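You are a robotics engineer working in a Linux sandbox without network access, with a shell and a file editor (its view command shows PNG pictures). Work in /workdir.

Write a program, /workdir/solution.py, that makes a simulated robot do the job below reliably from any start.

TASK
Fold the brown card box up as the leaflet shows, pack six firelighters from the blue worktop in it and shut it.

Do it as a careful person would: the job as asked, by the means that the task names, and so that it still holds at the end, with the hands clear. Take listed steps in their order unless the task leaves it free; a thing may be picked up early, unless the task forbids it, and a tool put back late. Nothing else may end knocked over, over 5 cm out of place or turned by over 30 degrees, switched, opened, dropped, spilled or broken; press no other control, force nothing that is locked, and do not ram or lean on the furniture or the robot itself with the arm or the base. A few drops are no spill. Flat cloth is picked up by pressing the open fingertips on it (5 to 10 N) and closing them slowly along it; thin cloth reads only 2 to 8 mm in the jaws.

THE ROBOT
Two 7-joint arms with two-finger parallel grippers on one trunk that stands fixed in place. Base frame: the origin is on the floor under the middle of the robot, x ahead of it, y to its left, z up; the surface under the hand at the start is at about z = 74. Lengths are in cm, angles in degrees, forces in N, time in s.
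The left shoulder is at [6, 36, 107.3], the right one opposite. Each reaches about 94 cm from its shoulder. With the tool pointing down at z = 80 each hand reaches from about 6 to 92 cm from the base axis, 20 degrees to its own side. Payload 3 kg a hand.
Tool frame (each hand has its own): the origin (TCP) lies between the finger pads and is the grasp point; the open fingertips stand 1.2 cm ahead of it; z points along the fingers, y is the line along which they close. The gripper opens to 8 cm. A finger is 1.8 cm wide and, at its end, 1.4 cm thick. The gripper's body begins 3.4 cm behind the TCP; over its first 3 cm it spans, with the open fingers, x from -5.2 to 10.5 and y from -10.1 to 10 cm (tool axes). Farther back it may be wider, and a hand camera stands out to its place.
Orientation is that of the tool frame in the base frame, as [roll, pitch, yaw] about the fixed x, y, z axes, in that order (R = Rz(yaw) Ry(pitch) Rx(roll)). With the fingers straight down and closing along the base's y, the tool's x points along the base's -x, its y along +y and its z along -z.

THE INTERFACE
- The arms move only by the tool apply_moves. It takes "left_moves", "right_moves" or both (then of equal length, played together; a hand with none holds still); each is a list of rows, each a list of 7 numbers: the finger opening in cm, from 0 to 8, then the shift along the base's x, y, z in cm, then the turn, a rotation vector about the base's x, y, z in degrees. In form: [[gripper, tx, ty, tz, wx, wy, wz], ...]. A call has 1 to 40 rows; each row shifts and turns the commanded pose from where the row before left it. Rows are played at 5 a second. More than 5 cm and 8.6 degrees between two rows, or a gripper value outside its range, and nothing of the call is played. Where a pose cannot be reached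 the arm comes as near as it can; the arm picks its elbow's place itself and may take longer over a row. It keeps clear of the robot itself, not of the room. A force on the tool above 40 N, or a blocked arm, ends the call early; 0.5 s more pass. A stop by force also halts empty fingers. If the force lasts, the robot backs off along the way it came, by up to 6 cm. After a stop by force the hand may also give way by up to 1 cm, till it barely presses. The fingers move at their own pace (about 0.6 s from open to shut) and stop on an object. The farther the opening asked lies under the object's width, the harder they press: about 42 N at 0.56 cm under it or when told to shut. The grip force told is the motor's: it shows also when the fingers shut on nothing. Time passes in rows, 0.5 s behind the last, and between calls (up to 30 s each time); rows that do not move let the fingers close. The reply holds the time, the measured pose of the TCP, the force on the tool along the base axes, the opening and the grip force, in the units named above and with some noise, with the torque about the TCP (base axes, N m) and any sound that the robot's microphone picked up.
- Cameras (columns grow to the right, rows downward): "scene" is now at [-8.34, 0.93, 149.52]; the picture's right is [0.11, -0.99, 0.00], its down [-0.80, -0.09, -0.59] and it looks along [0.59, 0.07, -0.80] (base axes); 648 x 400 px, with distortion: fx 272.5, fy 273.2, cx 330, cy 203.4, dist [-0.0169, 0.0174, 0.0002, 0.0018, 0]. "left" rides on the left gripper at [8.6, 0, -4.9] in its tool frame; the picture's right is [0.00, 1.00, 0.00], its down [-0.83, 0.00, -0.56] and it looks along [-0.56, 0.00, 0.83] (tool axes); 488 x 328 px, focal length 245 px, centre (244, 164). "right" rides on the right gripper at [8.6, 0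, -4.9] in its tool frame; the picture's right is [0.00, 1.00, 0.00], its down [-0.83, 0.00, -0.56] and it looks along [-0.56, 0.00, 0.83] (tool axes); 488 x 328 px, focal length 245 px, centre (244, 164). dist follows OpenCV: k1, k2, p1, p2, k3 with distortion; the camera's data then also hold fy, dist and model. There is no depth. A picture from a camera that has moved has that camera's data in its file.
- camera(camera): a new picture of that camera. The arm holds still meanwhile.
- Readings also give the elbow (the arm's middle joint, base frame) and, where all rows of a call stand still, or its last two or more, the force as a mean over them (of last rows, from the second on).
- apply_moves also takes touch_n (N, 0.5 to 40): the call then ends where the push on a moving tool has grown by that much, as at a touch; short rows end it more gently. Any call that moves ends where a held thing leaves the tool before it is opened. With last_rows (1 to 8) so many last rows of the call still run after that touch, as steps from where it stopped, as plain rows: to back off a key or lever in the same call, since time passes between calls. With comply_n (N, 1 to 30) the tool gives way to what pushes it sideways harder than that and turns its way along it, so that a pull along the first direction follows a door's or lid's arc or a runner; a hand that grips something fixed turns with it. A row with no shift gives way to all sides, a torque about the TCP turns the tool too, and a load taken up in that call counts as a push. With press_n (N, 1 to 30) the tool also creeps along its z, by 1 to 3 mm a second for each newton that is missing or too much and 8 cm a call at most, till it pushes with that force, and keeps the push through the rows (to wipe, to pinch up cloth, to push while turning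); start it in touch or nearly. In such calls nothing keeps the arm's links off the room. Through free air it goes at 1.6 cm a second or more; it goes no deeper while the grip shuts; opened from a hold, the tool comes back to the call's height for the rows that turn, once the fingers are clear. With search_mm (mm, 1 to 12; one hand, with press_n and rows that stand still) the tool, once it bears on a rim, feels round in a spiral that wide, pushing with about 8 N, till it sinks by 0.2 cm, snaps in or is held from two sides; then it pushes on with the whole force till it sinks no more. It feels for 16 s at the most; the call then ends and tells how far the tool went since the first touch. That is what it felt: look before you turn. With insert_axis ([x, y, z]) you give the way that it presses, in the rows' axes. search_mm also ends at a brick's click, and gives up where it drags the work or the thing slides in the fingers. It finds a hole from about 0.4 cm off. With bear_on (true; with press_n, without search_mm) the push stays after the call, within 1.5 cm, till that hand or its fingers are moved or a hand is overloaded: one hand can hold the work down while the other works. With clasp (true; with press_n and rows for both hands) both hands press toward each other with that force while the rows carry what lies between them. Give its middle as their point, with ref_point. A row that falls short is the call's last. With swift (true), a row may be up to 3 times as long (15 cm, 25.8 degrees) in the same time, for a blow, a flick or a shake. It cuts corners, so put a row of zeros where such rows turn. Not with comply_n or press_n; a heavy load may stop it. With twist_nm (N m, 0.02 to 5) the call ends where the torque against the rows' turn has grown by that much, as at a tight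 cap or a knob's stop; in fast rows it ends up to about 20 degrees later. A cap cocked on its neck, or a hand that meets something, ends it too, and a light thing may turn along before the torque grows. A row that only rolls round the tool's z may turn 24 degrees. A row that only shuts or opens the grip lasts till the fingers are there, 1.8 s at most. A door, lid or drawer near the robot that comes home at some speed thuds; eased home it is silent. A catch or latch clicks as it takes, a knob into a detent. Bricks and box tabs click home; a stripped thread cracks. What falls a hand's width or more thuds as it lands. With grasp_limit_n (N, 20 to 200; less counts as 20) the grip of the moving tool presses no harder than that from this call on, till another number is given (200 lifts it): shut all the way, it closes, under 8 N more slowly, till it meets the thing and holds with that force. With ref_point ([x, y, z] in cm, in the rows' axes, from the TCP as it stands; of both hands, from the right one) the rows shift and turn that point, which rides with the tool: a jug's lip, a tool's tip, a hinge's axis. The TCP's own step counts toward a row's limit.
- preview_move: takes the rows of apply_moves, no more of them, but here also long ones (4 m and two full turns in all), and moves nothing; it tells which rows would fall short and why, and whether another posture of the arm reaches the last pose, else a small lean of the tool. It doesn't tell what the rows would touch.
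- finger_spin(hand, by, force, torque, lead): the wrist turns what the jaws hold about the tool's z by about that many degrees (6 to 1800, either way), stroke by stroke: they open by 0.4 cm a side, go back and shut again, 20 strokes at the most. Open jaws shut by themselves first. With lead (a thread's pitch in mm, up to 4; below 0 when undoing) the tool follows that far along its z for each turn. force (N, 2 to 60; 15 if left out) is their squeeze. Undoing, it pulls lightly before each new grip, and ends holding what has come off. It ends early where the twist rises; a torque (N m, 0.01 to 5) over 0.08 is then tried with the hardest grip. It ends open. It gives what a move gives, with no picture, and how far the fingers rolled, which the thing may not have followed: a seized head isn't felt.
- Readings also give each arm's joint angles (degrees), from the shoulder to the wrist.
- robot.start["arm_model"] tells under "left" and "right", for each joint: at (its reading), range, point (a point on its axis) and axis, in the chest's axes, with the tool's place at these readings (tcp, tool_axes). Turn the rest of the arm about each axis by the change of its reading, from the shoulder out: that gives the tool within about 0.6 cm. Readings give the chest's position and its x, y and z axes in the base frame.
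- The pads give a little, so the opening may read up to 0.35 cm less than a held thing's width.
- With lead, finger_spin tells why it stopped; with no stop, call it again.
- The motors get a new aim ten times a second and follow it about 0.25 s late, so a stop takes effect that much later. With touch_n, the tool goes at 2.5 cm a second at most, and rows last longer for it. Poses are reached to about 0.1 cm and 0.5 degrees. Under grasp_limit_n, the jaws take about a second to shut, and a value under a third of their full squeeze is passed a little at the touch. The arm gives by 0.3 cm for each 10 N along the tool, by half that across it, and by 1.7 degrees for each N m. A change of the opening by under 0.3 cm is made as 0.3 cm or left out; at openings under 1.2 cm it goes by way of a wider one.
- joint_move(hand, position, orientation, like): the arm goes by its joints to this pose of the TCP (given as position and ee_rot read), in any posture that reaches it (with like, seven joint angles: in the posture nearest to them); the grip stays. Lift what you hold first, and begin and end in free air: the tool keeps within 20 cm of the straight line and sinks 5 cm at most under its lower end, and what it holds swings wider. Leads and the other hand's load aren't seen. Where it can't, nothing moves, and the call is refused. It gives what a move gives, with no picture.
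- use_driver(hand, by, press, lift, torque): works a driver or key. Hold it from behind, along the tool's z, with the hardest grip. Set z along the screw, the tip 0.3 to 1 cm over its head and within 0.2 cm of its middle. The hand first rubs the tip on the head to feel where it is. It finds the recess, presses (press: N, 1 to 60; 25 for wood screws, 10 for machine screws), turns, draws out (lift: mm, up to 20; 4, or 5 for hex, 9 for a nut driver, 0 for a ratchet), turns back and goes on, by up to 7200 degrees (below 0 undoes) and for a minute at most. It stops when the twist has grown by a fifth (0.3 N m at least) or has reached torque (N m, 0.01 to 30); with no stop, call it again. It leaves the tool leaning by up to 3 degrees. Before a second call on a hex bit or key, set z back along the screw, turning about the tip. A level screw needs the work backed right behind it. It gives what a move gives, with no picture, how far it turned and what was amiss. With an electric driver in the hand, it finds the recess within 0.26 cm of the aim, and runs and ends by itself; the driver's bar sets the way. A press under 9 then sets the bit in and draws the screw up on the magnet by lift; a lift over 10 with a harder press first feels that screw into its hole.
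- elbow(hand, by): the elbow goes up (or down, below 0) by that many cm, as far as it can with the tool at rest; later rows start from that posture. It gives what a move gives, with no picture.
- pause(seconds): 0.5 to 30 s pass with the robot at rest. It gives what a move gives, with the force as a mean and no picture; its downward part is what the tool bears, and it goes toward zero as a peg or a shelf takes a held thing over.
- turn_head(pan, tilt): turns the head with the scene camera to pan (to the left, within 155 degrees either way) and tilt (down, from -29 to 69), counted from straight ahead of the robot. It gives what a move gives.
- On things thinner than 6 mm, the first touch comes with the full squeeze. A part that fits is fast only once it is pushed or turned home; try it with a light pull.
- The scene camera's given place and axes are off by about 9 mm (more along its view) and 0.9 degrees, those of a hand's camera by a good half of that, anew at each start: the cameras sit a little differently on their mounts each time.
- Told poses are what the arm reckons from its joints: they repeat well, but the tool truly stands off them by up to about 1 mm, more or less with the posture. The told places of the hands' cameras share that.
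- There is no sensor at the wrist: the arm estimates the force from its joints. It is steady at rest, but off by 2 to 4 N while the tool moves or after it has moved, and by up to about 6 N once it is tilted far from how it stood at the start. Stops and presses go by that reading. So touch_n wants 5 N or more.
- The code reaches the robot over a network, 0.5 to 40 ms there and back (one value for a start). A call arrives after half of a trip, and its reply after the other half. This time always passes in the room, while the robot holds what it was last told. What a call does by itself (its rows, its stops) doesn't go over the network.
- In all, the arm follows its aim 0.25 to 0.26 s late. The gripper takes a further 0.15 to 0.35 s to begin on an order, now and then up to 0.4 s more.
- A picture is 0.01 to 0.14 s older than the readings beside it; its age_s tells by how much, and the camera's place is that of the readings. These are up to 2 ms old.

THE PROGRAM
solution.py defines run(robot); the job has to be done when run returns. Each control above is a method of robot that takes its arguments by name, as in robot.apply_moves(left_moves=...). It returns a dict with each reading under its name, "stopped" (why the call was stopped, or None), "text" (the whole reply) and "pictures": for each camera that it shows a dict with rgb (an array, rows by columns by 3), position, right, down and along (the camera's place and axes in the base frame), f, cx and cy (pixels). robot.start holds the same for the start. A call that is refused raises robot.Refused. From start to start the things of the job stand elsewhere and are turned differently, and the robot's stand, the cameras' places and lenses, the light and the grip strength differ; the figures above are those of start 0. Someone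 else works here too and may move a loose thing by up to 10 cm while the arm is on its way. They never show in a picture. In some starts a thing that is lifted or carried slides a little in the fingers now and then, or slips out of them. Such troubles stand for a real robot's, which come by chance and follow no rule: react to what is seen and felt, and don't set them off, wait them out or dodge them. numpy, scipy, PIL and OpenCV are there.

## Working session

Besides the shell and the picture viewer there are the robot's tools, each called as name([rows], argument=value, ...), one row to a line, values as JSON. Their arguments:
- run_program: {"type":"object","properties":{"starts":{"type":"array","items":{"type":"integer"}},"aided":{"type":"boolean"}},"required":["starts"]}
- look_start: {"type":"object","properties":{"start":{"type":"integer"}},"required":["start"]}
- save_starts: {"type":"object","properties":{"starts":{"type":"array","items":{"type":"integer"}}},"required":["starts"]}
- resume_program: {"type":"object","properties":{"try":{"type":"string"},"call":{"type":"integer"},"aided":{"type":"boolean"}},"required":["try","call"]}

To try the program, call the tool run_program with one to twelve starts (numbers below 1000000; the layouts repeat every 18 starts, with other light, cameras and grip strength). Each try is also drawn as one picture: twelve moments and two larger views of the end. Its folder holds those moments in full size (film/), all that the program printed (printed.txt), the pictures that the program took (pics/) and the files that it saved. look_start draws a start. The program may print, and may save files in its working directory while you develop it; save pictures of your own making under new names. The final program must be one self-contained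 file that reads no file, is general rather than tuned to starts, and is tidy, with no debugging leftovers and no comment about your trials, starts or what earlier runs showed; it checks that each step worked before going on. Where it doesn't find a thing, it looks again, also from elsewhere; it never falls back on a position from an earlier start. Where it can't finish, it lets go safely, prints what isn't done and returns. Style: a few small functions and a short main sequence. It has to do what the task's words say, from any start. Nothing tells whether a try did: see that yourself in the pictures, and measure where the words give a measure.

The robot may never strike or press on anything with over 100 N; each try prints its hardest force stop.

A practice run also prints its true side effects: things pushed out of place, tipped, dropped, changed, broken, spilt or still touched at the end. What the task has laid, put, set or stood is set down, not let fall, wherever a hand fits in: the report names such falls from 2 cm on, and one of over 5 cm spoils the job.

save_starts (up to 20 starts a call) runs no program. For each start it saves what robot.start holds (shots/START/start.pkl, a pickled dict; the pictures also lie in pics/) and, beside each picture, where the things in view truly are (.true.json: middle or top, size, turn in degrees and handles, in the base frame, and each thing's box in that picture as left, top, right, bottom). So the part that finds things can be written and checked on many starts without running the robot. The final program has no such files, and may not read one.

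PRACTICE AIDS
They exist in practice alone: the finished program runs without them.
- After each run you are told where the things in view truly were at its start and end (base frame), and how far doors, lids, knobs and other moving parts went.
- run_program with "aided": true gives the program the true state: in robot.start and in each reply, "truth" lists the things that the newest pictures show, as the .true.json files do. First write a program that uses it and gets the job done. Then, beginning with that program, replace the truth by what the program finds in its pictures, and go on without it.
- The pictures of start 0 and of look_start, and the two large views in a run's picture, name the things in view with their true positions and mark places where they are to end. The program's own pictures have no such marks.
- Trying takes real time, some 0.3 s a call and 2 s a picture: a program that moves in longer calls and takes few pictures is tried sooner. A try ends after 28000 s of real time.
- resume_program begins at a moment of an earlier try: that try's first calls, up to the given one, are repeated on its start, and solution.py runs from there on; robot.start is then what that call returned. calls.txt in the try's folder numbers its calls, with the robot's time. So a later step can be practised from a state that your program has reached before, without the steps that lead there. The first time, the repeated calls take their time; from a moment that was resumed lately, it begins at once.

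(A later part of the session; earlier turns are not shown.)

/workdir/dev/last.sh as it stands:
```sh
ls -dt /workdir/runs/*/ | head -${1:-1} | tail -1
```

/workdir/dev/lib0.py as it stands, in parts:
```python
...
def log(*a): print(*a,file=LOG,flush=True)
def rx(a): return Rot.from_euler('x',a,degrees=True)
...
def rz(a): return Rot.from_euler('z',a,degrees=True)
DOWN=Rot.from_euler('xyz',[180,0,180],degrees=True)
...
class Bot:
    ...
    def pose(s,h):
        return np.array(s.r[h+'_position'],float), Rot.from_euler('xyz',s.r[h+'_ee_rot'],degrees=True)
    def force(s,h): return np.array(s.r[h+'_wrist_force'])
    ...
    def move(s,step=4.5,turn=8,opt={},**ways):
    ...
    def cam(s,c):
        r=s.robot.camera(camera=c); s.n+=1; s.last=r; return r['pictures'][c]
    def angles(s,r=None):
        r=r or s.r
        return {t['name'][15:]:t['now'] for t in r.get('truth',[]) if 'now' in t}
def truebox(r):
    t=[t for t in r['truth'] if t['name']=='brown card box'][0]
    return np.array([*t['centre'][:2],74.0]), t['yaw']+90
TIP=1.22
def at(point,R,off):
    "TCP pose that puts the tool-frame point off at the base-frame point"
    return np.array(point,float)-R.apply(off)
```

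```bash
cd /workdir; d=$(dev/last.sh); cat $d/log.txt
```

```text
[a0.0 g6.88 f0 F1,6]
[a-0.0 g5.74 f3 F-1,6]
[a1.4 g5.74 f2 F4,22]
[a1.5 g5.66 f18 F5,22]
4 [a6.5 g5.62 f18 F5,20] -4.2
9 [a14.5 g5.51 f18 F4,18] -4.2
15 [a26.1 g5.00 f16 F6,18] -4.2
21 [a7.0 g4.55 f0 F1,17] -4.3
27 [a7.0 g4.48 f0 F2,17] -4.3
[a7.0 g4.62 f0 F-0,0]
[a7.0 g6.03 f0 F0,-0]
[a7.0 g6.03 f0 F0,-0]
```

```bash
cd /workdir/dev
cat > e6.py <<'E'
def run(robot):
    b=Bot(robot)
    c,a=truebox(b.r); B=rz(a)
    W=lambda u,v,z: c+B.apply([u,v,z])
    ang=lambda:b.angles()['left side']
    st=lambda:'[a%.1f g%.2f f%.0f F%.0f,%.0f y%.1f]'%(ang(),b.r['left_grip_width'],b.r['left_finger_force'],*b.force('left')[1:],truebox(b.r)[0][1])
    def P(v,z,phi,w,g):
        R=B*rx(phi)*DOWN
        return (at(W(0,v,z),R,[0,-w/2-1.4,TIP]),R,g)
    b.move(left=[P(8,8,-2,5,5)]); b.cam('left')
    D,zp,under=4.5,-1.0,0.35
    wc=3.92+D-1.4; w=wc+0.9; v0=9.15-D-0.5; t0=-np.degrees(0.3/(w+1.4))+0.3
    b.move(left=[P(v0,3,t0,w,w),P(v0,0.8,t0,w,w)])
    b.move(step=0.2,left=[P(v0,0.1,t0,w,w)])
    g=wc-under; b.g['left']=g
    b.move(left=[P(v0,0.1,t0,w,g)]*3); log(st())
    w1=b.r['left_grip_width']; v0+=(w-w1)/2; w=w1
    b.move(step=0.2,left=[P(v0,zp,0.5,w,g)]); log(st())
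    g=w-2.5; b.g['left']=g
    b.move(opt=dict(grasp_limit_n=20),left=[P(v0,zp,0.5,w,g)]*3); log(st())
    for phi in [6,12,18,24,30]:
        w=b.r['left_grip_width']
        zp-=(29-b.force('left')[2])/30
        b.move(turn=1.5,left=[P(v0,zp,phi,w,g)]); log(phi,st())
        if b.r['left_finger_force']<8: break
    w=b.r['left_grip_width']
    b.g['left']=w+0.35
    b.move(left=[P(v0,zp,phi,w,w+0.35)]*2); log(st())
    b.move(step=0.3,left=[P(v0,0.6,phi,w,w+0.35)]); log(st())
    b.g['left']=8
    b.move(left=[P(v0,2,phi,w,8)]*1); log(st())
    b.move(left=[P(v0+1,6.0,phi,w,8),P(v0,8.0,0,w,8)]); log(st())
    if ang()<30: return
    c,a=truebox(b.r); B=rz(a)
    def G(th,s,g):
        R=B*rx(th-90)*DOWN; t=np.radians(th)
        return (W(0,9.15+s*np.cos(t),0.15+s*np.sin(t)),R,g)
    th=max(ang(),57); log('grip at',th)
    b.cmd['left']=b.pose('left')
    b.move(left=[G(th,8,3),G(th,3.6,3)]); log(st())
    b.g['left']=0
    b.move(left=[G(th,3.6,0)]*2); log(st())
    for t1 in [80,95,105,115,122]:
        b.move(turn=3,left=[G(t1,3.6,0)]); s1=st()
        b.move(turn=3,left=[G(t1-19,3.6,0)]); b.g['left']=2
        b.move(left=[G(t1-19,3.6,2)]*2); log(t1,s1,st(),b.r['left_moment']); b.g['left']=0
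        b.move(left=[G(t1-19,3.6,0)]*2)
    b.g['left']=2
    b.move(left=[G(t1-19,3.6,2)]*2+[G(t1-19,8,2)]); log(st())
    for i in range(2):
        b.r=robot.pause(seconds=30); log(st())
E
cat lib0.py e6.py > ../solution.py
```

```text
(no output)
```

run_program(starts=[0], aided=true)

```text
start 0: the program ran to its end; ended at 26 s after 16 calls; force stops 1, the hardest at 40 N; side effects: none; picture: runs/016_start0/film.png
truly, at the start (base frame, cm): brown card box middle [46.7, -3.9, 74.1], turned -89.0 degrees; firelighter middle [53.0, 23.5, 75.3], turned 40.0 degrees; brown card box inside top [46.9, -3.9, 74.3], turned -89.0 degrees; firelighter middle [55.4, -31.7, 75.3], turned 83.0 degrees; firelighter middle [44.1, 21.3, 75.3], turned -89.0 degrees; firelighter middle [40.4, 34.0, 75.3], turned -60.0 degrees; firelighter middle [42.8, -21.9, 75.3], turned 54.0 degrees; firelighter middle [52.6, -22.6, 75.3], turned 177.0 degrees; brown card box right back ear middle [55.9, -14.8, 74.1], turned to 0.0 degrees (shut 90.0, open 0.0); brown card box right side middle [46.8, -15.0, 74.1], turned to 0.0 degrees (shut 90.0, open 0.0); brown card box right lid wing middle [64.8, -13.8, 74.1], turned to 0.0 degrees (shut 90.0, open 0.0); brown card box left back ear middle [55.6, 7.3, 74.1], turned to 0.0 degrees (shut 90.0, open 0.0); brown card box left side middle [46.6, 7.2, 74.1], turned to 0.0 degrees (shut 90.0, open 0.0); brown card box left lid wing middle [64.5, 6.5, 74.1], turned to 0.0 degrees (shut 90.0, open 0.0); brown card box right front ear middle [37.6, -15.1, 74.1], turned to 0.0 degrees (shut 90.0, open 0.0); brown card box back wall middle [55.8, -3.8, 74.1], turned to -0.0 degrees (shut 90.0, open 0.0)
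truly, at the end (base frame, cm): brown card box middle [46.9, -5.5, 74.2], turned -89.0 degrees; firelighter middle [53.0, 23.5, 75.3], turned 40.0 degrees; brown card box inside top [47.1, -5.5, 74.3], turned -89.0 degrees; firelighter middle [55.4, -31.7, 75.3], turned 83.0 degrees; firelighter middle [44.1, 21.3, 75.3], turned -89.0 degrees; firelighter middle [40.4, 34.0, 75.3], turned -60.0 degrees; firelighter middle [42.8, -21.9, 75.3], turned 54.0 degrees; firelighter middle [52.6, -22.6, 75.3], turned 177.0 degrees; brown card box left side middle [46.6, 5.4, 75.1], turned to 27.9 degrees (shut 90.0, open 0.0); brown card box left front ear middle [37.4, 5.2, 75.1], turned to 0.0 degrees (shut 90.0, open 0.0); brown card box left back ear middle [55.7, 5.6, 75.1], turned to 0.0 degrees (shut 90.0, open 0.0); brown card box front wall middle [37.8, -5.7, 74.2], turned to 0.0 degrees (shut 90.0, open 0.0); brown card box back wall middle [56.0, -5.2, 74.2], turned to -0.0 degrees (shut 90.0, open 0.0); brown card box wall top middle [35.5, -5.7, 74.2], turned to -0.0 degrees (shut 90.0, open 0.0); brown card box inner wall middle [33.2, -5.8, 74.2], turned to -0.0 degrees (shut 90.0, open 0.0); brown card box left lid wing middle [64.6, 5.1, 74.2], turned to 0.0 degrees (shut 90.0, open 0.0)
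truly, parts that move: brown card box right back ear turns from 90 (shut) to 0 (open) degrees: 0 at the start, 0 to 0 on the way, 0 at the end; brown card box right side turns from 90 (shut) to 0 (open) degrees: 0 at the start, 0 to 0 on the way, 0 at the end; brown card box right lid wing turns from 90 (shut) to 0 (open) degrees: 0 at the start, 0 to 0 on the way, 0 at the end; brown card box left back ear turns from 90 (shut) to 0 (open) degrees: 0 at the start, 0 to 0 on the way, 0 at the end; brown card box left side turns from 90 (shut) to 0 (open) degrees: 0 at the start, 0 to 48.9 on the way, 27.9 at the end; brown card box left lid wing turns from 90 (shut) to 0 (open) degrees: 0 at the start, 0 to 0 on the way, 0 at the end; brown card box right front ear turns from 90 (shut) to 0 (open) degrees: 0 at the start, 0 to 0 on the way, 0 at the end; brown card box back wall turns from 90 (shut) to 0 (open) degrees: -0 at the start, -0 to -0 on the way, -0 at the end
```

```bash
cd /workdir; d=$(dev/last.sh); cat $d/log.txt
```

```text
[a-0.0 g6.73 f2 F-2,6 y-4.1]
[a0.8 g6.73 f2 F5,29 y-4.1]
[a0.7 g6.70 f21 F4,27 y-4.2]
6 [a10.1 g6.66 f18 F4,28 y-4.2]
12 [a21.5 g6.55 f19 F5,26 y-4.2]
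18 [a34.9 g6.29 f18 F3,26 y-4.2]
OFF 11 left [ 0.18 -0.15  1.33] 1.2
24 [a48.9 g5.77 f17 F7,34 y-4.2]
30 [a27.9 g4.11 f0 F-1,18 y-5.0]
STOP 13 stopped in row 2 (left hand): the force on the tool passed its limit at 40 N (the readings are from after the stop); the commanded pose is now the measured one
[a27.9 g3.92 f0 F-1,7 y-5.1]
[a27.9 g4.40 f0 F0,2 y-5.5]
[a27.9 g7.99 f0 F-1,-0 y-5.5]
[a27.9 g7.99 f0 F-1,0 y-5.5]
```

```bash
cd /workdir/dev
cat > lib1.py <<'E'
T=0.3; TABLE=74.0
def frame(c,yaw): return np.array([c[0],c[1],TABLE]), rz(yaw)
def look(b,cam='scene'):
    b.cam(cam); b.r=dict(b.r,truth=b.last['truth'])
def boxpose(b):
    c,a=truebox(b.r)
    ax=[t for t in b.r['truth'] if 'pivot' in t]
    REF={'left side':(0,9.15),'right side':(0,-9.15),'front wall':(-7.16,0),'back wall':(7.17,0)}
    d=[((np.degrees(np.arctan2(*(np.array(t['pivot'])-c)[1::-1])-np.arctan2(*REF[t['name'][15:]][::-1]))-a+180)%360-180) for t in ax if t['name'][15:] in REF]
    return c,a+float(np.clip(np.mean(d),-.5,.5)) if d else a
def go(b,step=4.5,turn=8,opt={},**ways):
    for h in ways: b.cmd[h]=b.pose(h)
    return b.move(step=step,turn=turn,opt=opt,**ways)
def grip(b,h,g,n=2,opt={}):
    b.g[h]=g; return b.move(opt=opt,**{h:[(*b.cmd[h],g)]*n})
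def st(b,h):
    A=b.angles()
    return '#%d g%.2f f%.0f F%s %s %s'%(b.n,b.r[h+'_grip_width'],b.r[h+'_finger_force'],b.force(h).round(0),truebox(b.r)[0][:2],{k:v for k,v in A.items() if abs(v)>1.5})
REST={'left':[45,36,100],'right':[45,-36,100]}
def rest(b,*hs):
    go(b,**{h:[(np.r_[b.pose(h)[0][:2],max(88,b.pose(h)[0][2])],b.pose(h)[1]),(REST[h],DOWN)] for h in hs})
def carry(b,h,src,dst,yaw=0,yaw2=0,z2=0):
    R=rz(yaw)*DOWN; R2=rz(yaw2)*DOWN
    go(b,**{h:[([*src,83],R,7.5)]}); go(b,step=2,**{h:[([*src,75.6],R,7.5)]})
    grip(b,h,0,opt=dict(grasp_limit_n=20))
    go(b,**{h:[([*src,84],R),([*dst,84],R2),([*dst,80],R2)]}); go(b,step=1,**{h:[([*dst,75.65+z2],R2)]})
    grip(b,h,5.3); go(b,**{h:[([*dst,84],R2)]})
def drag(b,h,c1,a1,u=5):
    c,a=boxpose(b); da=(a1-a+180)%360-180
    y0=-da/2
    P=lambda t,z:(np.r_[(1-t)*(c+rz(a).apply([u,0,0]))[:2]+t*(np.array(c1)+rz(a1).apply([u,0,0])[:2]),TABLE+T+TIP+z],rz(y0+t*da)*DOWN,8)
    go(b,**{h:[P(0,8),P(0,1)]}); go(b,step=0.3,**{h:[P(0,-0.4)]}); log('drag',st(b,h))
    b.move(step=0.6,turn=2,**{h:[P(1,-0.4)]}); log(st(b,h))
    b.move(step=1,**{h:[P(1,0.5),P(1,8)]})
CREASE={'left side':((0,9.15),90,3.92),'right side':((0,-9.15),-90,3.92),'left lid wing':((18,8.7),90,2.9),'right lid wing':((18,-8.7),-90,2.9),
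        'lid flap':((24.39,0),0,3.0),'front wall':((-7.16,0),180,8.15)}
class Crease:
    "y outward, z up, origin on the table under the hinge"
    def __init__(s,b,h,name,prefer):
        c,a=boxpose(b); (u,v),out,s.L=CREASE[name]
        s.o=c+rz(a).apply([u,v,0]); s.F=rz(a+out-90)
        s.flip=rz(180) if abs((a+out-90-prefer+180)%360-180)>90 else rz(0)
    def pose(s,y,z,phi,off,g):
        R=s.F*rx(phi)*DOWN
        return (at(s.o+s.F.apply([0,y,z]),R,off),R*s.flip,g)
def roll_up(b,h,name,prefer,th0,th1,D,press=27):
    k=Crease(b,h,name,prefer); L=k.L
    edge=lambda th:np.array([D+L*np.cos(np.radians(th))+0.15*np.sin(np.radians(th)),L*np.sin(np.radians(th))-0.15*np.cos(np.radians(th))-0.15])
    P=lambda y,z,phi,w,g:k.pose(y,z,phi,[0,-w/2-1.4,TIP],g)
    e0=edge(th0); low=th0<8
    wc=e0[0]-1.4; w=min(8,wc+0.9); y0=-D-(w-wc)/2
    t0=-np.degrees(0.3/(w+1.4))+0.3 if low else max(0.5,np.degrees((e0[1]-1.2)/e0[0]))
    go(b,**{h:[P(y0,8,t0,w,w),P(y0,1.0,t0,w,w)]})
    go(b,step=0.2,**{h:[P(y0,0.15,t0,w,w)]})
    g=wc-0.35; grip(b,h,g,3); log(name,'pinch',st(b,h))
    w1=b.r[h+'_grip_width']; y0+=(w-w1)/2; w=w1; t1=max(t0,0.5); z=0.3-press/24
    b.move(step=0.2,**{h:[P(y0,z,t1,w,g)]}); log(st(b,h))
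    up=0 if low else e0[1]-e0[0]*np.radians(t1)
    e1=edge(th1); r1=np.linalg.norm(e1); p1=np.degrees(np.arctan2(e1[1],e1[0])-np.arcsin(up/r1))
    g=np.sqrt(r1**2-up**2)-1.4-0.6
    grip(b,h,g,3,opt=dict(grasp_limit_n=20)); log(st(b,h),'phi',round(p1,1),'g',round(g,2))
    n=int((p1-t1)/6)+1
    for i in range(n):
        phi=t1+(p1-t1)*(i+1)/n
        th=th0+(th1-th0)*(i+1)/n; w=np.sqrt(np.linalg.norm(edge(th))**2-up**2)-1.4-0.25
        z-=np.clip((press-b.force(h)[2])/30,-.3,.3)
        b.move(turn=1.5,**{h:[P(y0,z,phi,w,g)]}); log(' ',round(phi),round(w,2),st(b,h))
        if b.r[h+'_finger_force']<6: break
    w=b.r[h+'_grip_width']
    if b.r[h+'_finger_force']>6: grip(b,h,w+0.35,2); w=b.r[h+'_grip_width']
    b.move(step=0.3,**{h:[P(y0,0.6,phi,w,b.g[h])]}); log(st(b,h))
    grip(b,h,min(8,w+2.5),2)
    go(b,**{h:[P(y0+1,7,phi,w,b.g[h]),P(y0+1,8,0,w,b.g[h])]}); log('done',st(b,h))
def bend(b,h,name,prefer,th0,th1,back=22):
    k=Crease(b,h,name,prefer); s=k.L-0.2
    G=lambda th,s,g:k.pose(s*np.cos(np.radians(th)),0.15+s*np.sin(np.radians(th)),th-90,[0,0,0],g)
    th=max(th0,62)
    go(b,**{h:[G(th,9,3)]}); go(b,step=1.5,**{h:[G(th,s,3)]})
    grip(b,h,0,opt=dict(grasp_limit_n=200)); log(name,'grip',st(b,h))
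    b.move(turn=3,**{h:[G(t,s,0) for t in np.linspace(th,th1,8)[1:]]}); log(th1,st(b,h))
    b.move(turn=3,**{h:[G(t,s,0) for t in np.linspace(th1,th1-back,4)[1:]]})
    grip(b,h,2.5); go(b,**{h:[G(th1-back,9,2.5)]}); log('done',st(b,h))
def setup(b):
    fl=[t['centre'][:2] for t in b.r['truth'] if t['name']=='firelighter']
    for h,sg in (('left',1),('right',-1)):
        for i,f in enumerate(sorted([f for f in fl if f[1]*sg>0],key=lambda f:-abs(f[1]))):
            carry(b,h,f,[37+9*i,sg*45])
        rest(b,h)
    look(b); drag(b,'right',[48,-6],90); look(b,'right'); log(boxpose(b))
E
cat > e7.py <<'E'
def run(robot):
    b=Bot(robot)
    setup(b)
    for name,t2 in (('left side',85),('right side',108)):
        roll_up(b,'right',name,90,0,42,3.0)
        look(b,'right'); th=b.angles().get(name,22)
        roll_up(b,'right',name,90,th,t2,4.5)
        look(b,'right'); th=b.angles().get(name,60)
        if th<45: return
        bend(b,'right',name,90,th,113)
E
cat lib0.py lib1.py e7.py > ../solution.py
```

```text
(no output)
```

run_program(starts=[0], aided=true)

```text
start 0: the program ran to its end; ended at 135 s after 72 calls; force stops 0; side effects: none; picture: runs/017_start0/film.png
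truly, at the start (base frame, cm): brown card box middle [46.7, -3.9, 74.1], turned -89.0 degrees; firelighter middle [53.0, 23.5, 75.3], turned 40.0 degrees; brown card box inside top [46.9, -3.9, 74.3], turned -89.0 degrees; firelighter middle [55.4, -31.7, 75.3], turned 83.0 degrees; firelighter middle [44.1, 21.3, 75.3], turned -89.0 degrees; firelighter middle [40.4, 34.0, 75.3], turned -60.0 degrees; firelighter middle [42.8, -21.9, 75.3], turned 54.0 degrees; firelighter middle [52.6, -22.6, 75.3], turned 177.0 degrees; brown card box right back ear middle [55.9, -14.8, 74.1], turned to 0.0 degrees (shut 90.0, open 0.0); brown card box right side middle [46.8, -15.0, 74.1], turned to 0.0 degrees (shut 90.0, open 0.0); brown card box right lid wing middle [64.8, -13.8, 74.1], turned to 0.0 degrees (shut 90.0, open 0.0); brown card box left back ear middle [55.6, 7.3, 74.1], turned to 0.0 degrees (shut 90.0, open 0.0); brown card box left side middle [46.6, 7.2, 74.1], turned to 0.0 degrees (shut 90.0, open 0.0); brown card box left lid wing middle [64.5, 6.5, 74.1], turned to 0.0 degrees (shut 90.0, open 0.0); brown card box right front ear middle [37.6, -15.1, 74.1], turned to 0.0 degrees (shut 90.0, open 0.0); brown card box back wall middle [55.8, -3.8, 74.1], turned to -0.0 degrees (shut 90.0, open 0.0)
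truly, at the end (base frame, cm): brown card box middle [45.5, -3.9, 74.2], turned -73.0 degrees; firelighter middle [37.1, 45.0, 75.3], turned -60.0 degrees; brown card box inside top [45.7, -3.8, 74.3], turned -73.0 degrees; firelighter middle [46.1, 44.9, 75.3], turned 40.0 degrees; firelighter middle [55.0, 45.0, 75.3], turned -88.0 degrees; firelighter middle [37.0, -45.0, 75.3], turned 83.0 degrees; firelighter middle [46.0, -45.0, 75.3], turned 178.0 degrees; firelighter middle [54.9, -45.0, 75.3], turned 54.0 degrees; brown card box left side middle [42.2, 6.7, 74.2], turned to 0.0 degrees (shut 90.0, open 0.0); brown card box left back ear middle [50.8, 9.4, 74.2], turned to 0.1 degrees (shut 90.0, open 0.0); brown card box left front ear middle [33.4, 3.9, 74.2], turned to 0.0 degrees (shut 90.0, open 0.0); brown card box front wall middle [36.8, -6.6, 74.2], turned to 0.0 degrees (shut 90.0, open 0.0); brown card box back wall middle [54.2, -1.1, 74.1], turned to -0.0 degrees (shut 90.0, open 0.0); brown card box wall top middle [34.6, -7.3, 74.2], turned to -0.0 degrees (shut 90.0, open 0.0); brown card box inner wall middle [32.5, -8.0, 74.2], turned to -0.0 degrees (shut 90.0, open 0.0); brown card box left lid wing middle [59.6, 11.2, 74.2], turned to 0.0 degrees (shut 90.0, open 0.0)
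truly, parts that move: brown card box right back ear turns from 90 (shut) to 0 (open) degrees: 0 at the start, 0 to 0 on the way, 0 at the end; brown card box right side turns from 90 (shut) to 0 (open) degrees: 0 at the start, 0 to 0 on the way, 0 at the end; brown card box right lid wing turns from 90 (shut) to 0 (open) degrees: 0 at the start, 0 to 0 on the way, 0 at the end; brown card box left back ear turns from 90 (shut) to 0 (open) degrees: 0 at the start, 0 to 0.1 on the way, 0.1 at the end; brown card box left side turns from 90 (shut) to 0 (open) degrees: 0 at the start, 0 to 9.1 on the way, 0 at the end; brown card box left lid wing turns from 90 (shut) to 0 (open) degrees: 0 at the start, 0 to 0 on the way, 0 at the end; brown card box right front ear turns from 90 (shut) to 0 (open) degrees: 0 at the start, 0 to 0 on the way, 0 at the end; brown card box back wall turns from 90 (shut) to 0 (open) degrees: -0 at the start, -0 to -0 on the way, -0 at the end
```

```bash
cd /workdir; d=$(dev/last.sh); cat $d/log.txt; tail -3 $d/printed.txt
```

```text
drag #47 g7.99 f0 F[-3. -2. 13.] [46.7 -3.9] {}
#49 g7.99 f0 F[ 0. -2. 11.] [45.5 -4. ] {}
(array([45.4, -4. , 74. ]), 17.481993634016625)
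left side pinch #54 g5.25 f2 F[-1. -0.  4.] [45.5 -4.1] {}
#55 g5.25 f2 F[-4. -7. 24.] [45.5 -4.1] {}
#56 g5.11 f17 F[-3. -6. 22.] [45.5 -4.1] {} phi 21.4 g 4.46
  6 5.24 #57 g5.03 f0 F[-4. -4. 24.] [45.6 -4. ] {}
#58 g4.62 f0 F[-0. -2. -2.] [45.5 -4. ] {}
done #60 g7.55 f0 F[ 1. -1. -0.] [45.5 -4. ] {}
left side pinch #64 g6.66 f1 F[-2. -3.  6.] [45.6 -4.1] {}
#65 g6.66 f0 F[-5. -4. 24.] [45.6 -4.1] {}
#66 g6.51 f18 F[-4. -6. 24.] [45.7 -4.1] {} phi 36.9 g 4.24
  6 6.73 #67 g6.44 f18 F[-5. -4. 22.] [45.7 -4.1] {'left side': 9.1}
  11 6.59 #68 g4.48 f1 F[-1. -8. 22.] [45.6 -3.5] {}
#69 g4.18 f0 F[-1. -1. -1.] [45.5 -3.9] {}
done #71 g6.96 f0 F[ 1. -2. -1.] [45.5 -3.9] {}
```

```bash
cd /workdir; ls; ls dev; cat dev/lib0.py; cat dev/lib1.py; cat dev/e7.py
```

```text
dev
list.py
list2.py
pics
runs
shots
solution.py
start0
e1.py
e2.py
e3.py
e4.py
e5.py
e6.py
e7.py
last.sh
lib0.py
lib1.py
import numpy as np, json, pickle, cv2
from scipy.spatial.transform import Rotation as Rot
np.set_printoptions(precision=2,suppress=True,linewidth=200)
LOG=open('log.txt','w')
def log(*a): print(*a,file=LOG,flush=True)
def rx(a): return Rot.from_euler('x',a,degrees=True)
def ry(a): return Rot.from_euler('y',a,degrees=True)
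def rz(a): return Rot.from_euler('z',a,degrees=True)
DOWN=Rot.from_euler('xyz',[180,0,180],degrees=True)
HANDS=('left','right')
class Bot:
    def __init__(s,robot):
        s.robot=robot; s.r=robot.start; s.g={}; s.cmd={}; s.n=0
        for h in HANDS:
            s.cmd[h]=s.pose(h); s.g[h]=float(np.clip(round(s.r[h+'_grip_width'],1),0,8))
    def pose(s,h):
        return np.array(s.r[h+'_position'],float), Rot.from_euler('xyz',s.r[h+'_ee_rot'],degrees=True)
    def force(s,h): return np.array(s.r[h+'_wrist_force'])
    def rows(s,h,way,step,turn):
        p,R=s.cmd[h]; g=s.g[h]; out=[]
        for q,Q,*gg in way:
            q=np.array(q,float); d=q-p; w=(Q*R.inv()).as_rotvec(degrees=True)
            n=int(max(np.linalg.norm(d)/step,np.linalg.norm(w)/turn)-1e-6)+1
            g1=gg[0] if gg else g
            out+=[[g+(g1-g)*(i+1)/n,*(d/n),*(w/n)] for i in range(n)]
            p,R,g=q,Q,g1
        return out,(p,R),g
    def move(s,step=4.5,turn=8,opt={},**ways):
        rows={}
        for h,w in ways.items(): rows[h],s.cmd[h],s.g[h]=s.rows(h,w,step,turn)
        n=max(map(len,rows.values()))
        for h in rows: rows[h]+=[[s.g[h],0,0,0,0,0,0]]*(n-len(rows[h]))
        for i in range(0,n,40):
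            s.r=s.robot.apply_moves(**{h+'_moves':[[float(x) for x in r] for r in rows[h][i:i+40]] for h in rows},**opt); s.n+=1
            if s.r['stopped']:
                for h in rows: s.cmd[h]=s.pose(h)
                if 'touch_n' not in opt: log('STOP',s.n,s.r['stopped'])
                return s.r['stopped']
        for h in rows:
            e=s.pose(h)[0]-s.cmd[h][0]; a=(s.pose(h)[1]*s.cmd[h][1].inv()).magnitude()*57.3
            if np.linalg.norm(e)>1.2 or a>3: log('OFF',s.n,h,e,round(a,1))
    def cam(s,c):
        r=s.robot.camera(camera=c); s.n+=1; s.last=r; return r['pictures'][c]
    def angles(s,r=None):
        r=r or s.r
        return {t['name'][15:]:t['now'] for t in r.get('truth',[]) if 'now' in t}
def truebox(r):
    t=[t for t in r['truth'] if t['name']=='brown card box'][0]
    return np.array([*t['centre'][:2],74.0]), t['yaw']+90
TIP=1.22
def at(point,R,off):
    "TCP pose that puts the tool-frame point off at the base-frame point"
    return np.array(point,float)-R.apply(off)
T=0.3; TABLE=74.0
def frame(c,yaw): return np.array([c[0],c[1],TABLE]), rz(yaw)
def look(b,cam='scene'):
    b.cam(cam); b.r=dict(b.r,truth=b.last['truth'])
def boxpose(b):
    c,a=truebox(b.r)
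    ax=[t for t in b.r['truth'] if 'pivot' in t]
    REF={'left side':(0,9.15),'right side':(0,-9.15),'front wall':(-7.16,0),'back wall':(7.17,0)}
    d=[((np.degrees(np.arctan2(*(np.array(t['pivot'])-c)[1::-1])-np.arctan2(*REF[t['name'][15:]][::-1]))-a+180)%360-180) for t in ax if t['name'][15:] in REF]
    return c,a+float(np.clip(np.mean(d),-.5,.5)) if d else a
def go(b,step=4.5,turn=8,opt={},**ways):
    for h in ways: b.cmd[h]=b.pose(h)
    return b.move(step=step,turn=turn,opt=opt,**ways)
def grip(b,h,g,n=2,opt={}):
    b.g[h]=g; return b.move(opt=opt,**{h:[(*b.cmd[h],g)]*n})
def st(b,h):
    A=b.angles()
    return '#%d g%.2f f%.0f F%s %s %s'%(b.n,b.r[h+'_grip_width'],b.r[h+'_finger_force'],b.force(h).round(0),truebox(b.r)[0][:2],{k:v for k,v in A.items() if abs(v)>1.5})
REST={'left':[45,36,100],'right':[45,-36,100]}
def rest(b,*hs):
    go(b,**{h:[(np.r_[b.pose(h)[0][:2],max(88,b.pose(h)[0][2])],b.pose(h)[1]),(REST[h],DOWN)] for h in hs})
def carry(b,h,src,dst,yaw=0,yaw2=0,z2=0):
    R=rz(yaw)*DOWN; R2=rz(yaw2)*DOWN
    go(b,**{h:[([*src,83],R,7.5)]}); go(b,step=2,**{h:[([*src,75.6],R,7.5)]})
    grip(b,h,0,opt=dict(grasp_limit_n=20))
    go(b,**{h:[([*src,84],R),([*dst,84],R2),([*dst,80],R2)]}); go(b,step=1,**{h:[([*dst,75.65+z2],R2)]})
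    grip(b,h,5.3); go(b,**{h:[([*dst,84],R2)]})
def drag(b,h,c1,a1,u=5):
    c,a=boxpose(b); da=(a1-a+180)%360-180
    y0=-da/2
    P=lambda t,z:(np.r_[(1-t)*(c+rz(a).apply([u,0,0]))[:2]+t*(np.array(c1)+rz(a1).apply([u,0,0])[:2]),TABLE+T+TIP+z],rz(y0+t*da)*DOWN,8)
    go(b,**{h:[P(0,8),P(0,1)]}); go(b,step=0.3,**{h:[P(0,-0.4)]}); log('drag',st(b,h))
    b.move(step=0.6,turn=2,**{h:[P(1,-0.4)]}); log(st(b,h))
    b.move(step=1,**{h:[P(1,0.5),P(1,8)]})
CREASE={'left side':((0,9.15),90,3.92),'right side':((0,-9.15),-90,3.92),'left lid wing':((18,8.7),90,2.9),'right lid wing':((18,-8.7),-90,2.9),
        'lid flap':((24.39,0),0,3.0),'front wall':((-7.16,0),180,8.15)}
class Crease:
    "y outward, z up, origin on the table under the hinge"
    def __init__(s,b,h,name,prefer):
        c,a=boxpose(b); (u,v),out,s.L=CREASE[name]
        s.o=c+rz(a).apply([u,v,0]); s.F=rz(a+out-90)
        s.flip=rz(180) if abs((a+out-90-prefer+180)%360-180)>90 else rz(0)
    def pose(s,y,z,phi,off,g):
        R=s.F*rx(phi)*DOWN
        return (at(s.o+s.F.apply([0,y,z]),R,off),R*s.flip,g)
def roll_up(b,h,name,prefer,th0,th1,D,press=27):
    k=Crease(b,h,name,prefer); L=k.L
    edge=lambda th:np.array([D+L*np.cos(np.radians(th))+0.15*np.sin(np.radians(th)),L*np.sin(np.radians(th))-0.15*np.cos(np.radians(th))-0.15])
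    P=lambda y,z,phi,w,g:k.pose(y,z,phi,[0,-w/2-1.4,TIP],g)
    e0=edge(th0); low=th0<8
    wc=e0[0]-1.4; w=min(8,wc+0.9); y0=-D-(w-wc)/2
    t0=-np.degrees(0.3/(w+1.4))+0.3 if low else max(0.5,np.degrees((e0[1]-1.2)/e0[0]))
    go(b,**{h:[P(y0,8,t0,w,w),P(y0,1.0,t0,w,w)]})
    go(b,step=0.2,**{h:[P(y0,0.15,t0,w,w)]})
    g=wc-0.35; grip(b,h,g,3); log(name,'pinch',st(b,h))
    w1=b.r[h+'_grip_width']; y0+=(w-w1)/2; w=w1; t1=max(t0,0.5); z=0.3-press/24
    b.move(step=0.2,**{h:[P(y0,z,t1,w,g)]}); log(st(b,h))
    up=0 if low else e0[1]-e0[0]*np.radians(t1)
    e1=edge(th1); r1=np.linalg.norm(e1); p1=np.degrees(np.arctan2(e1[1],e1[0])-np.arcsin(up/r1))
    g=np.sqrt(r1**2-up**2)-1.4-0.6
    grip(b,h,g,3,opt=dict(grasp_limit_n=20)); log(st(b,h),'phi',round(p1,1),'g',round(g,2))
    n=int((p1-t1)/6)+1
    for i in range(n):
        phi=t1+(p1-t1)*(i+1)/n
        th=th0+(th1-th0)*(i+1)/n; w=np.sqrt(np.linalg.norm(edge(th))**2-up**2)-1.4-0.25
        z-=np.clip((press-b.force(h)[2])/30,-.3,.3)
        b.move(turn=1.5,**{h:[P(y0,z,phi,w,g)]}); log(' ',round(phi),round(w,2),st(b,h))
        if b.r[h+'_finger_force']<6: break
    w=b.r[h+'_grip_width']
    if b.r[h+'_finger_force']>6: grip(b,h,w+0.35,2); w=b.r[h+'_grip_width']
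    b.move(step=0.3,**{h:[P(y0,0.6,phi,w,b.g[h])]}); log(st(b,h))
    grip(b,h,min(8,w+2.5),2)
    go(b,**{h:[P(y0+1,7,phi,w,b.g[h]),P(y0+1,8,0,w,b.g[h])]}); log('done',st(b,h))
def bend(b,h,name,prefer,th0,th1,back=22):
    k=Crease(b,h,name,prefer); s=k.L-0.2
    G=lambda th,s,g:k.pose(s*np.cos(np.radians(th)),0.15+s*np.sin(np.radians(th)),th-90,[0,0,0],g)
    th=max(th0,62)
    go(b,**{h:[G(th,9,3)]}); go(b,step=1.5,**{h:[G(th,s,3)]})
    grip(b,h,0,opt=dict(grasp_limit_n=200)); log(name,'grip',st(b,h))
    b.move(turn=3,**{h:[G(t,s,0) for t in np.linspace(th,th1,8)[1:]]}); log(th1,st(b,h))
    b.move(turn=3,**{h:[G(t,s,0) for t in np.linspace(th1,th1-back,4)[1:]]})
    grip(b,h,2.5); go(b,**{h:[G(th1-back,9,2.5)]}); log('done',st(b,h))
def setup(b):
    fl=[t['centre'][:2] for t in b.r['truth'] if t['name']=='firelighter']
    for h,sg in (('left',1),('right',-1)):
        for i,f in enumerate(sorted([f for f in fl if f[1]*sg>0],key=lambda f:-abs(f[1]))):
            carry(b,h,f,[37+9*i,sg*45])
        rest(b,h)
    look(b); drag(b,'right',[48,-6],90); look(b,'right'); log(boxpose(b))
def run(robot):
    b=Bot(robot)
    setup(b)
    for name,t2 in (('left side',85),('right side',108)):
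        roll_up(b,'right',name,90,0,42,3.0)
        look(b,'right'); th=b.angles().get(name,22)
        roll_up(b,'right',name,90,th,t2,4.5)
        look(b,'right'); th=b.angles().get(name,60)
        if th<45: return
        bend(b,'right',name,90,th,113)
```

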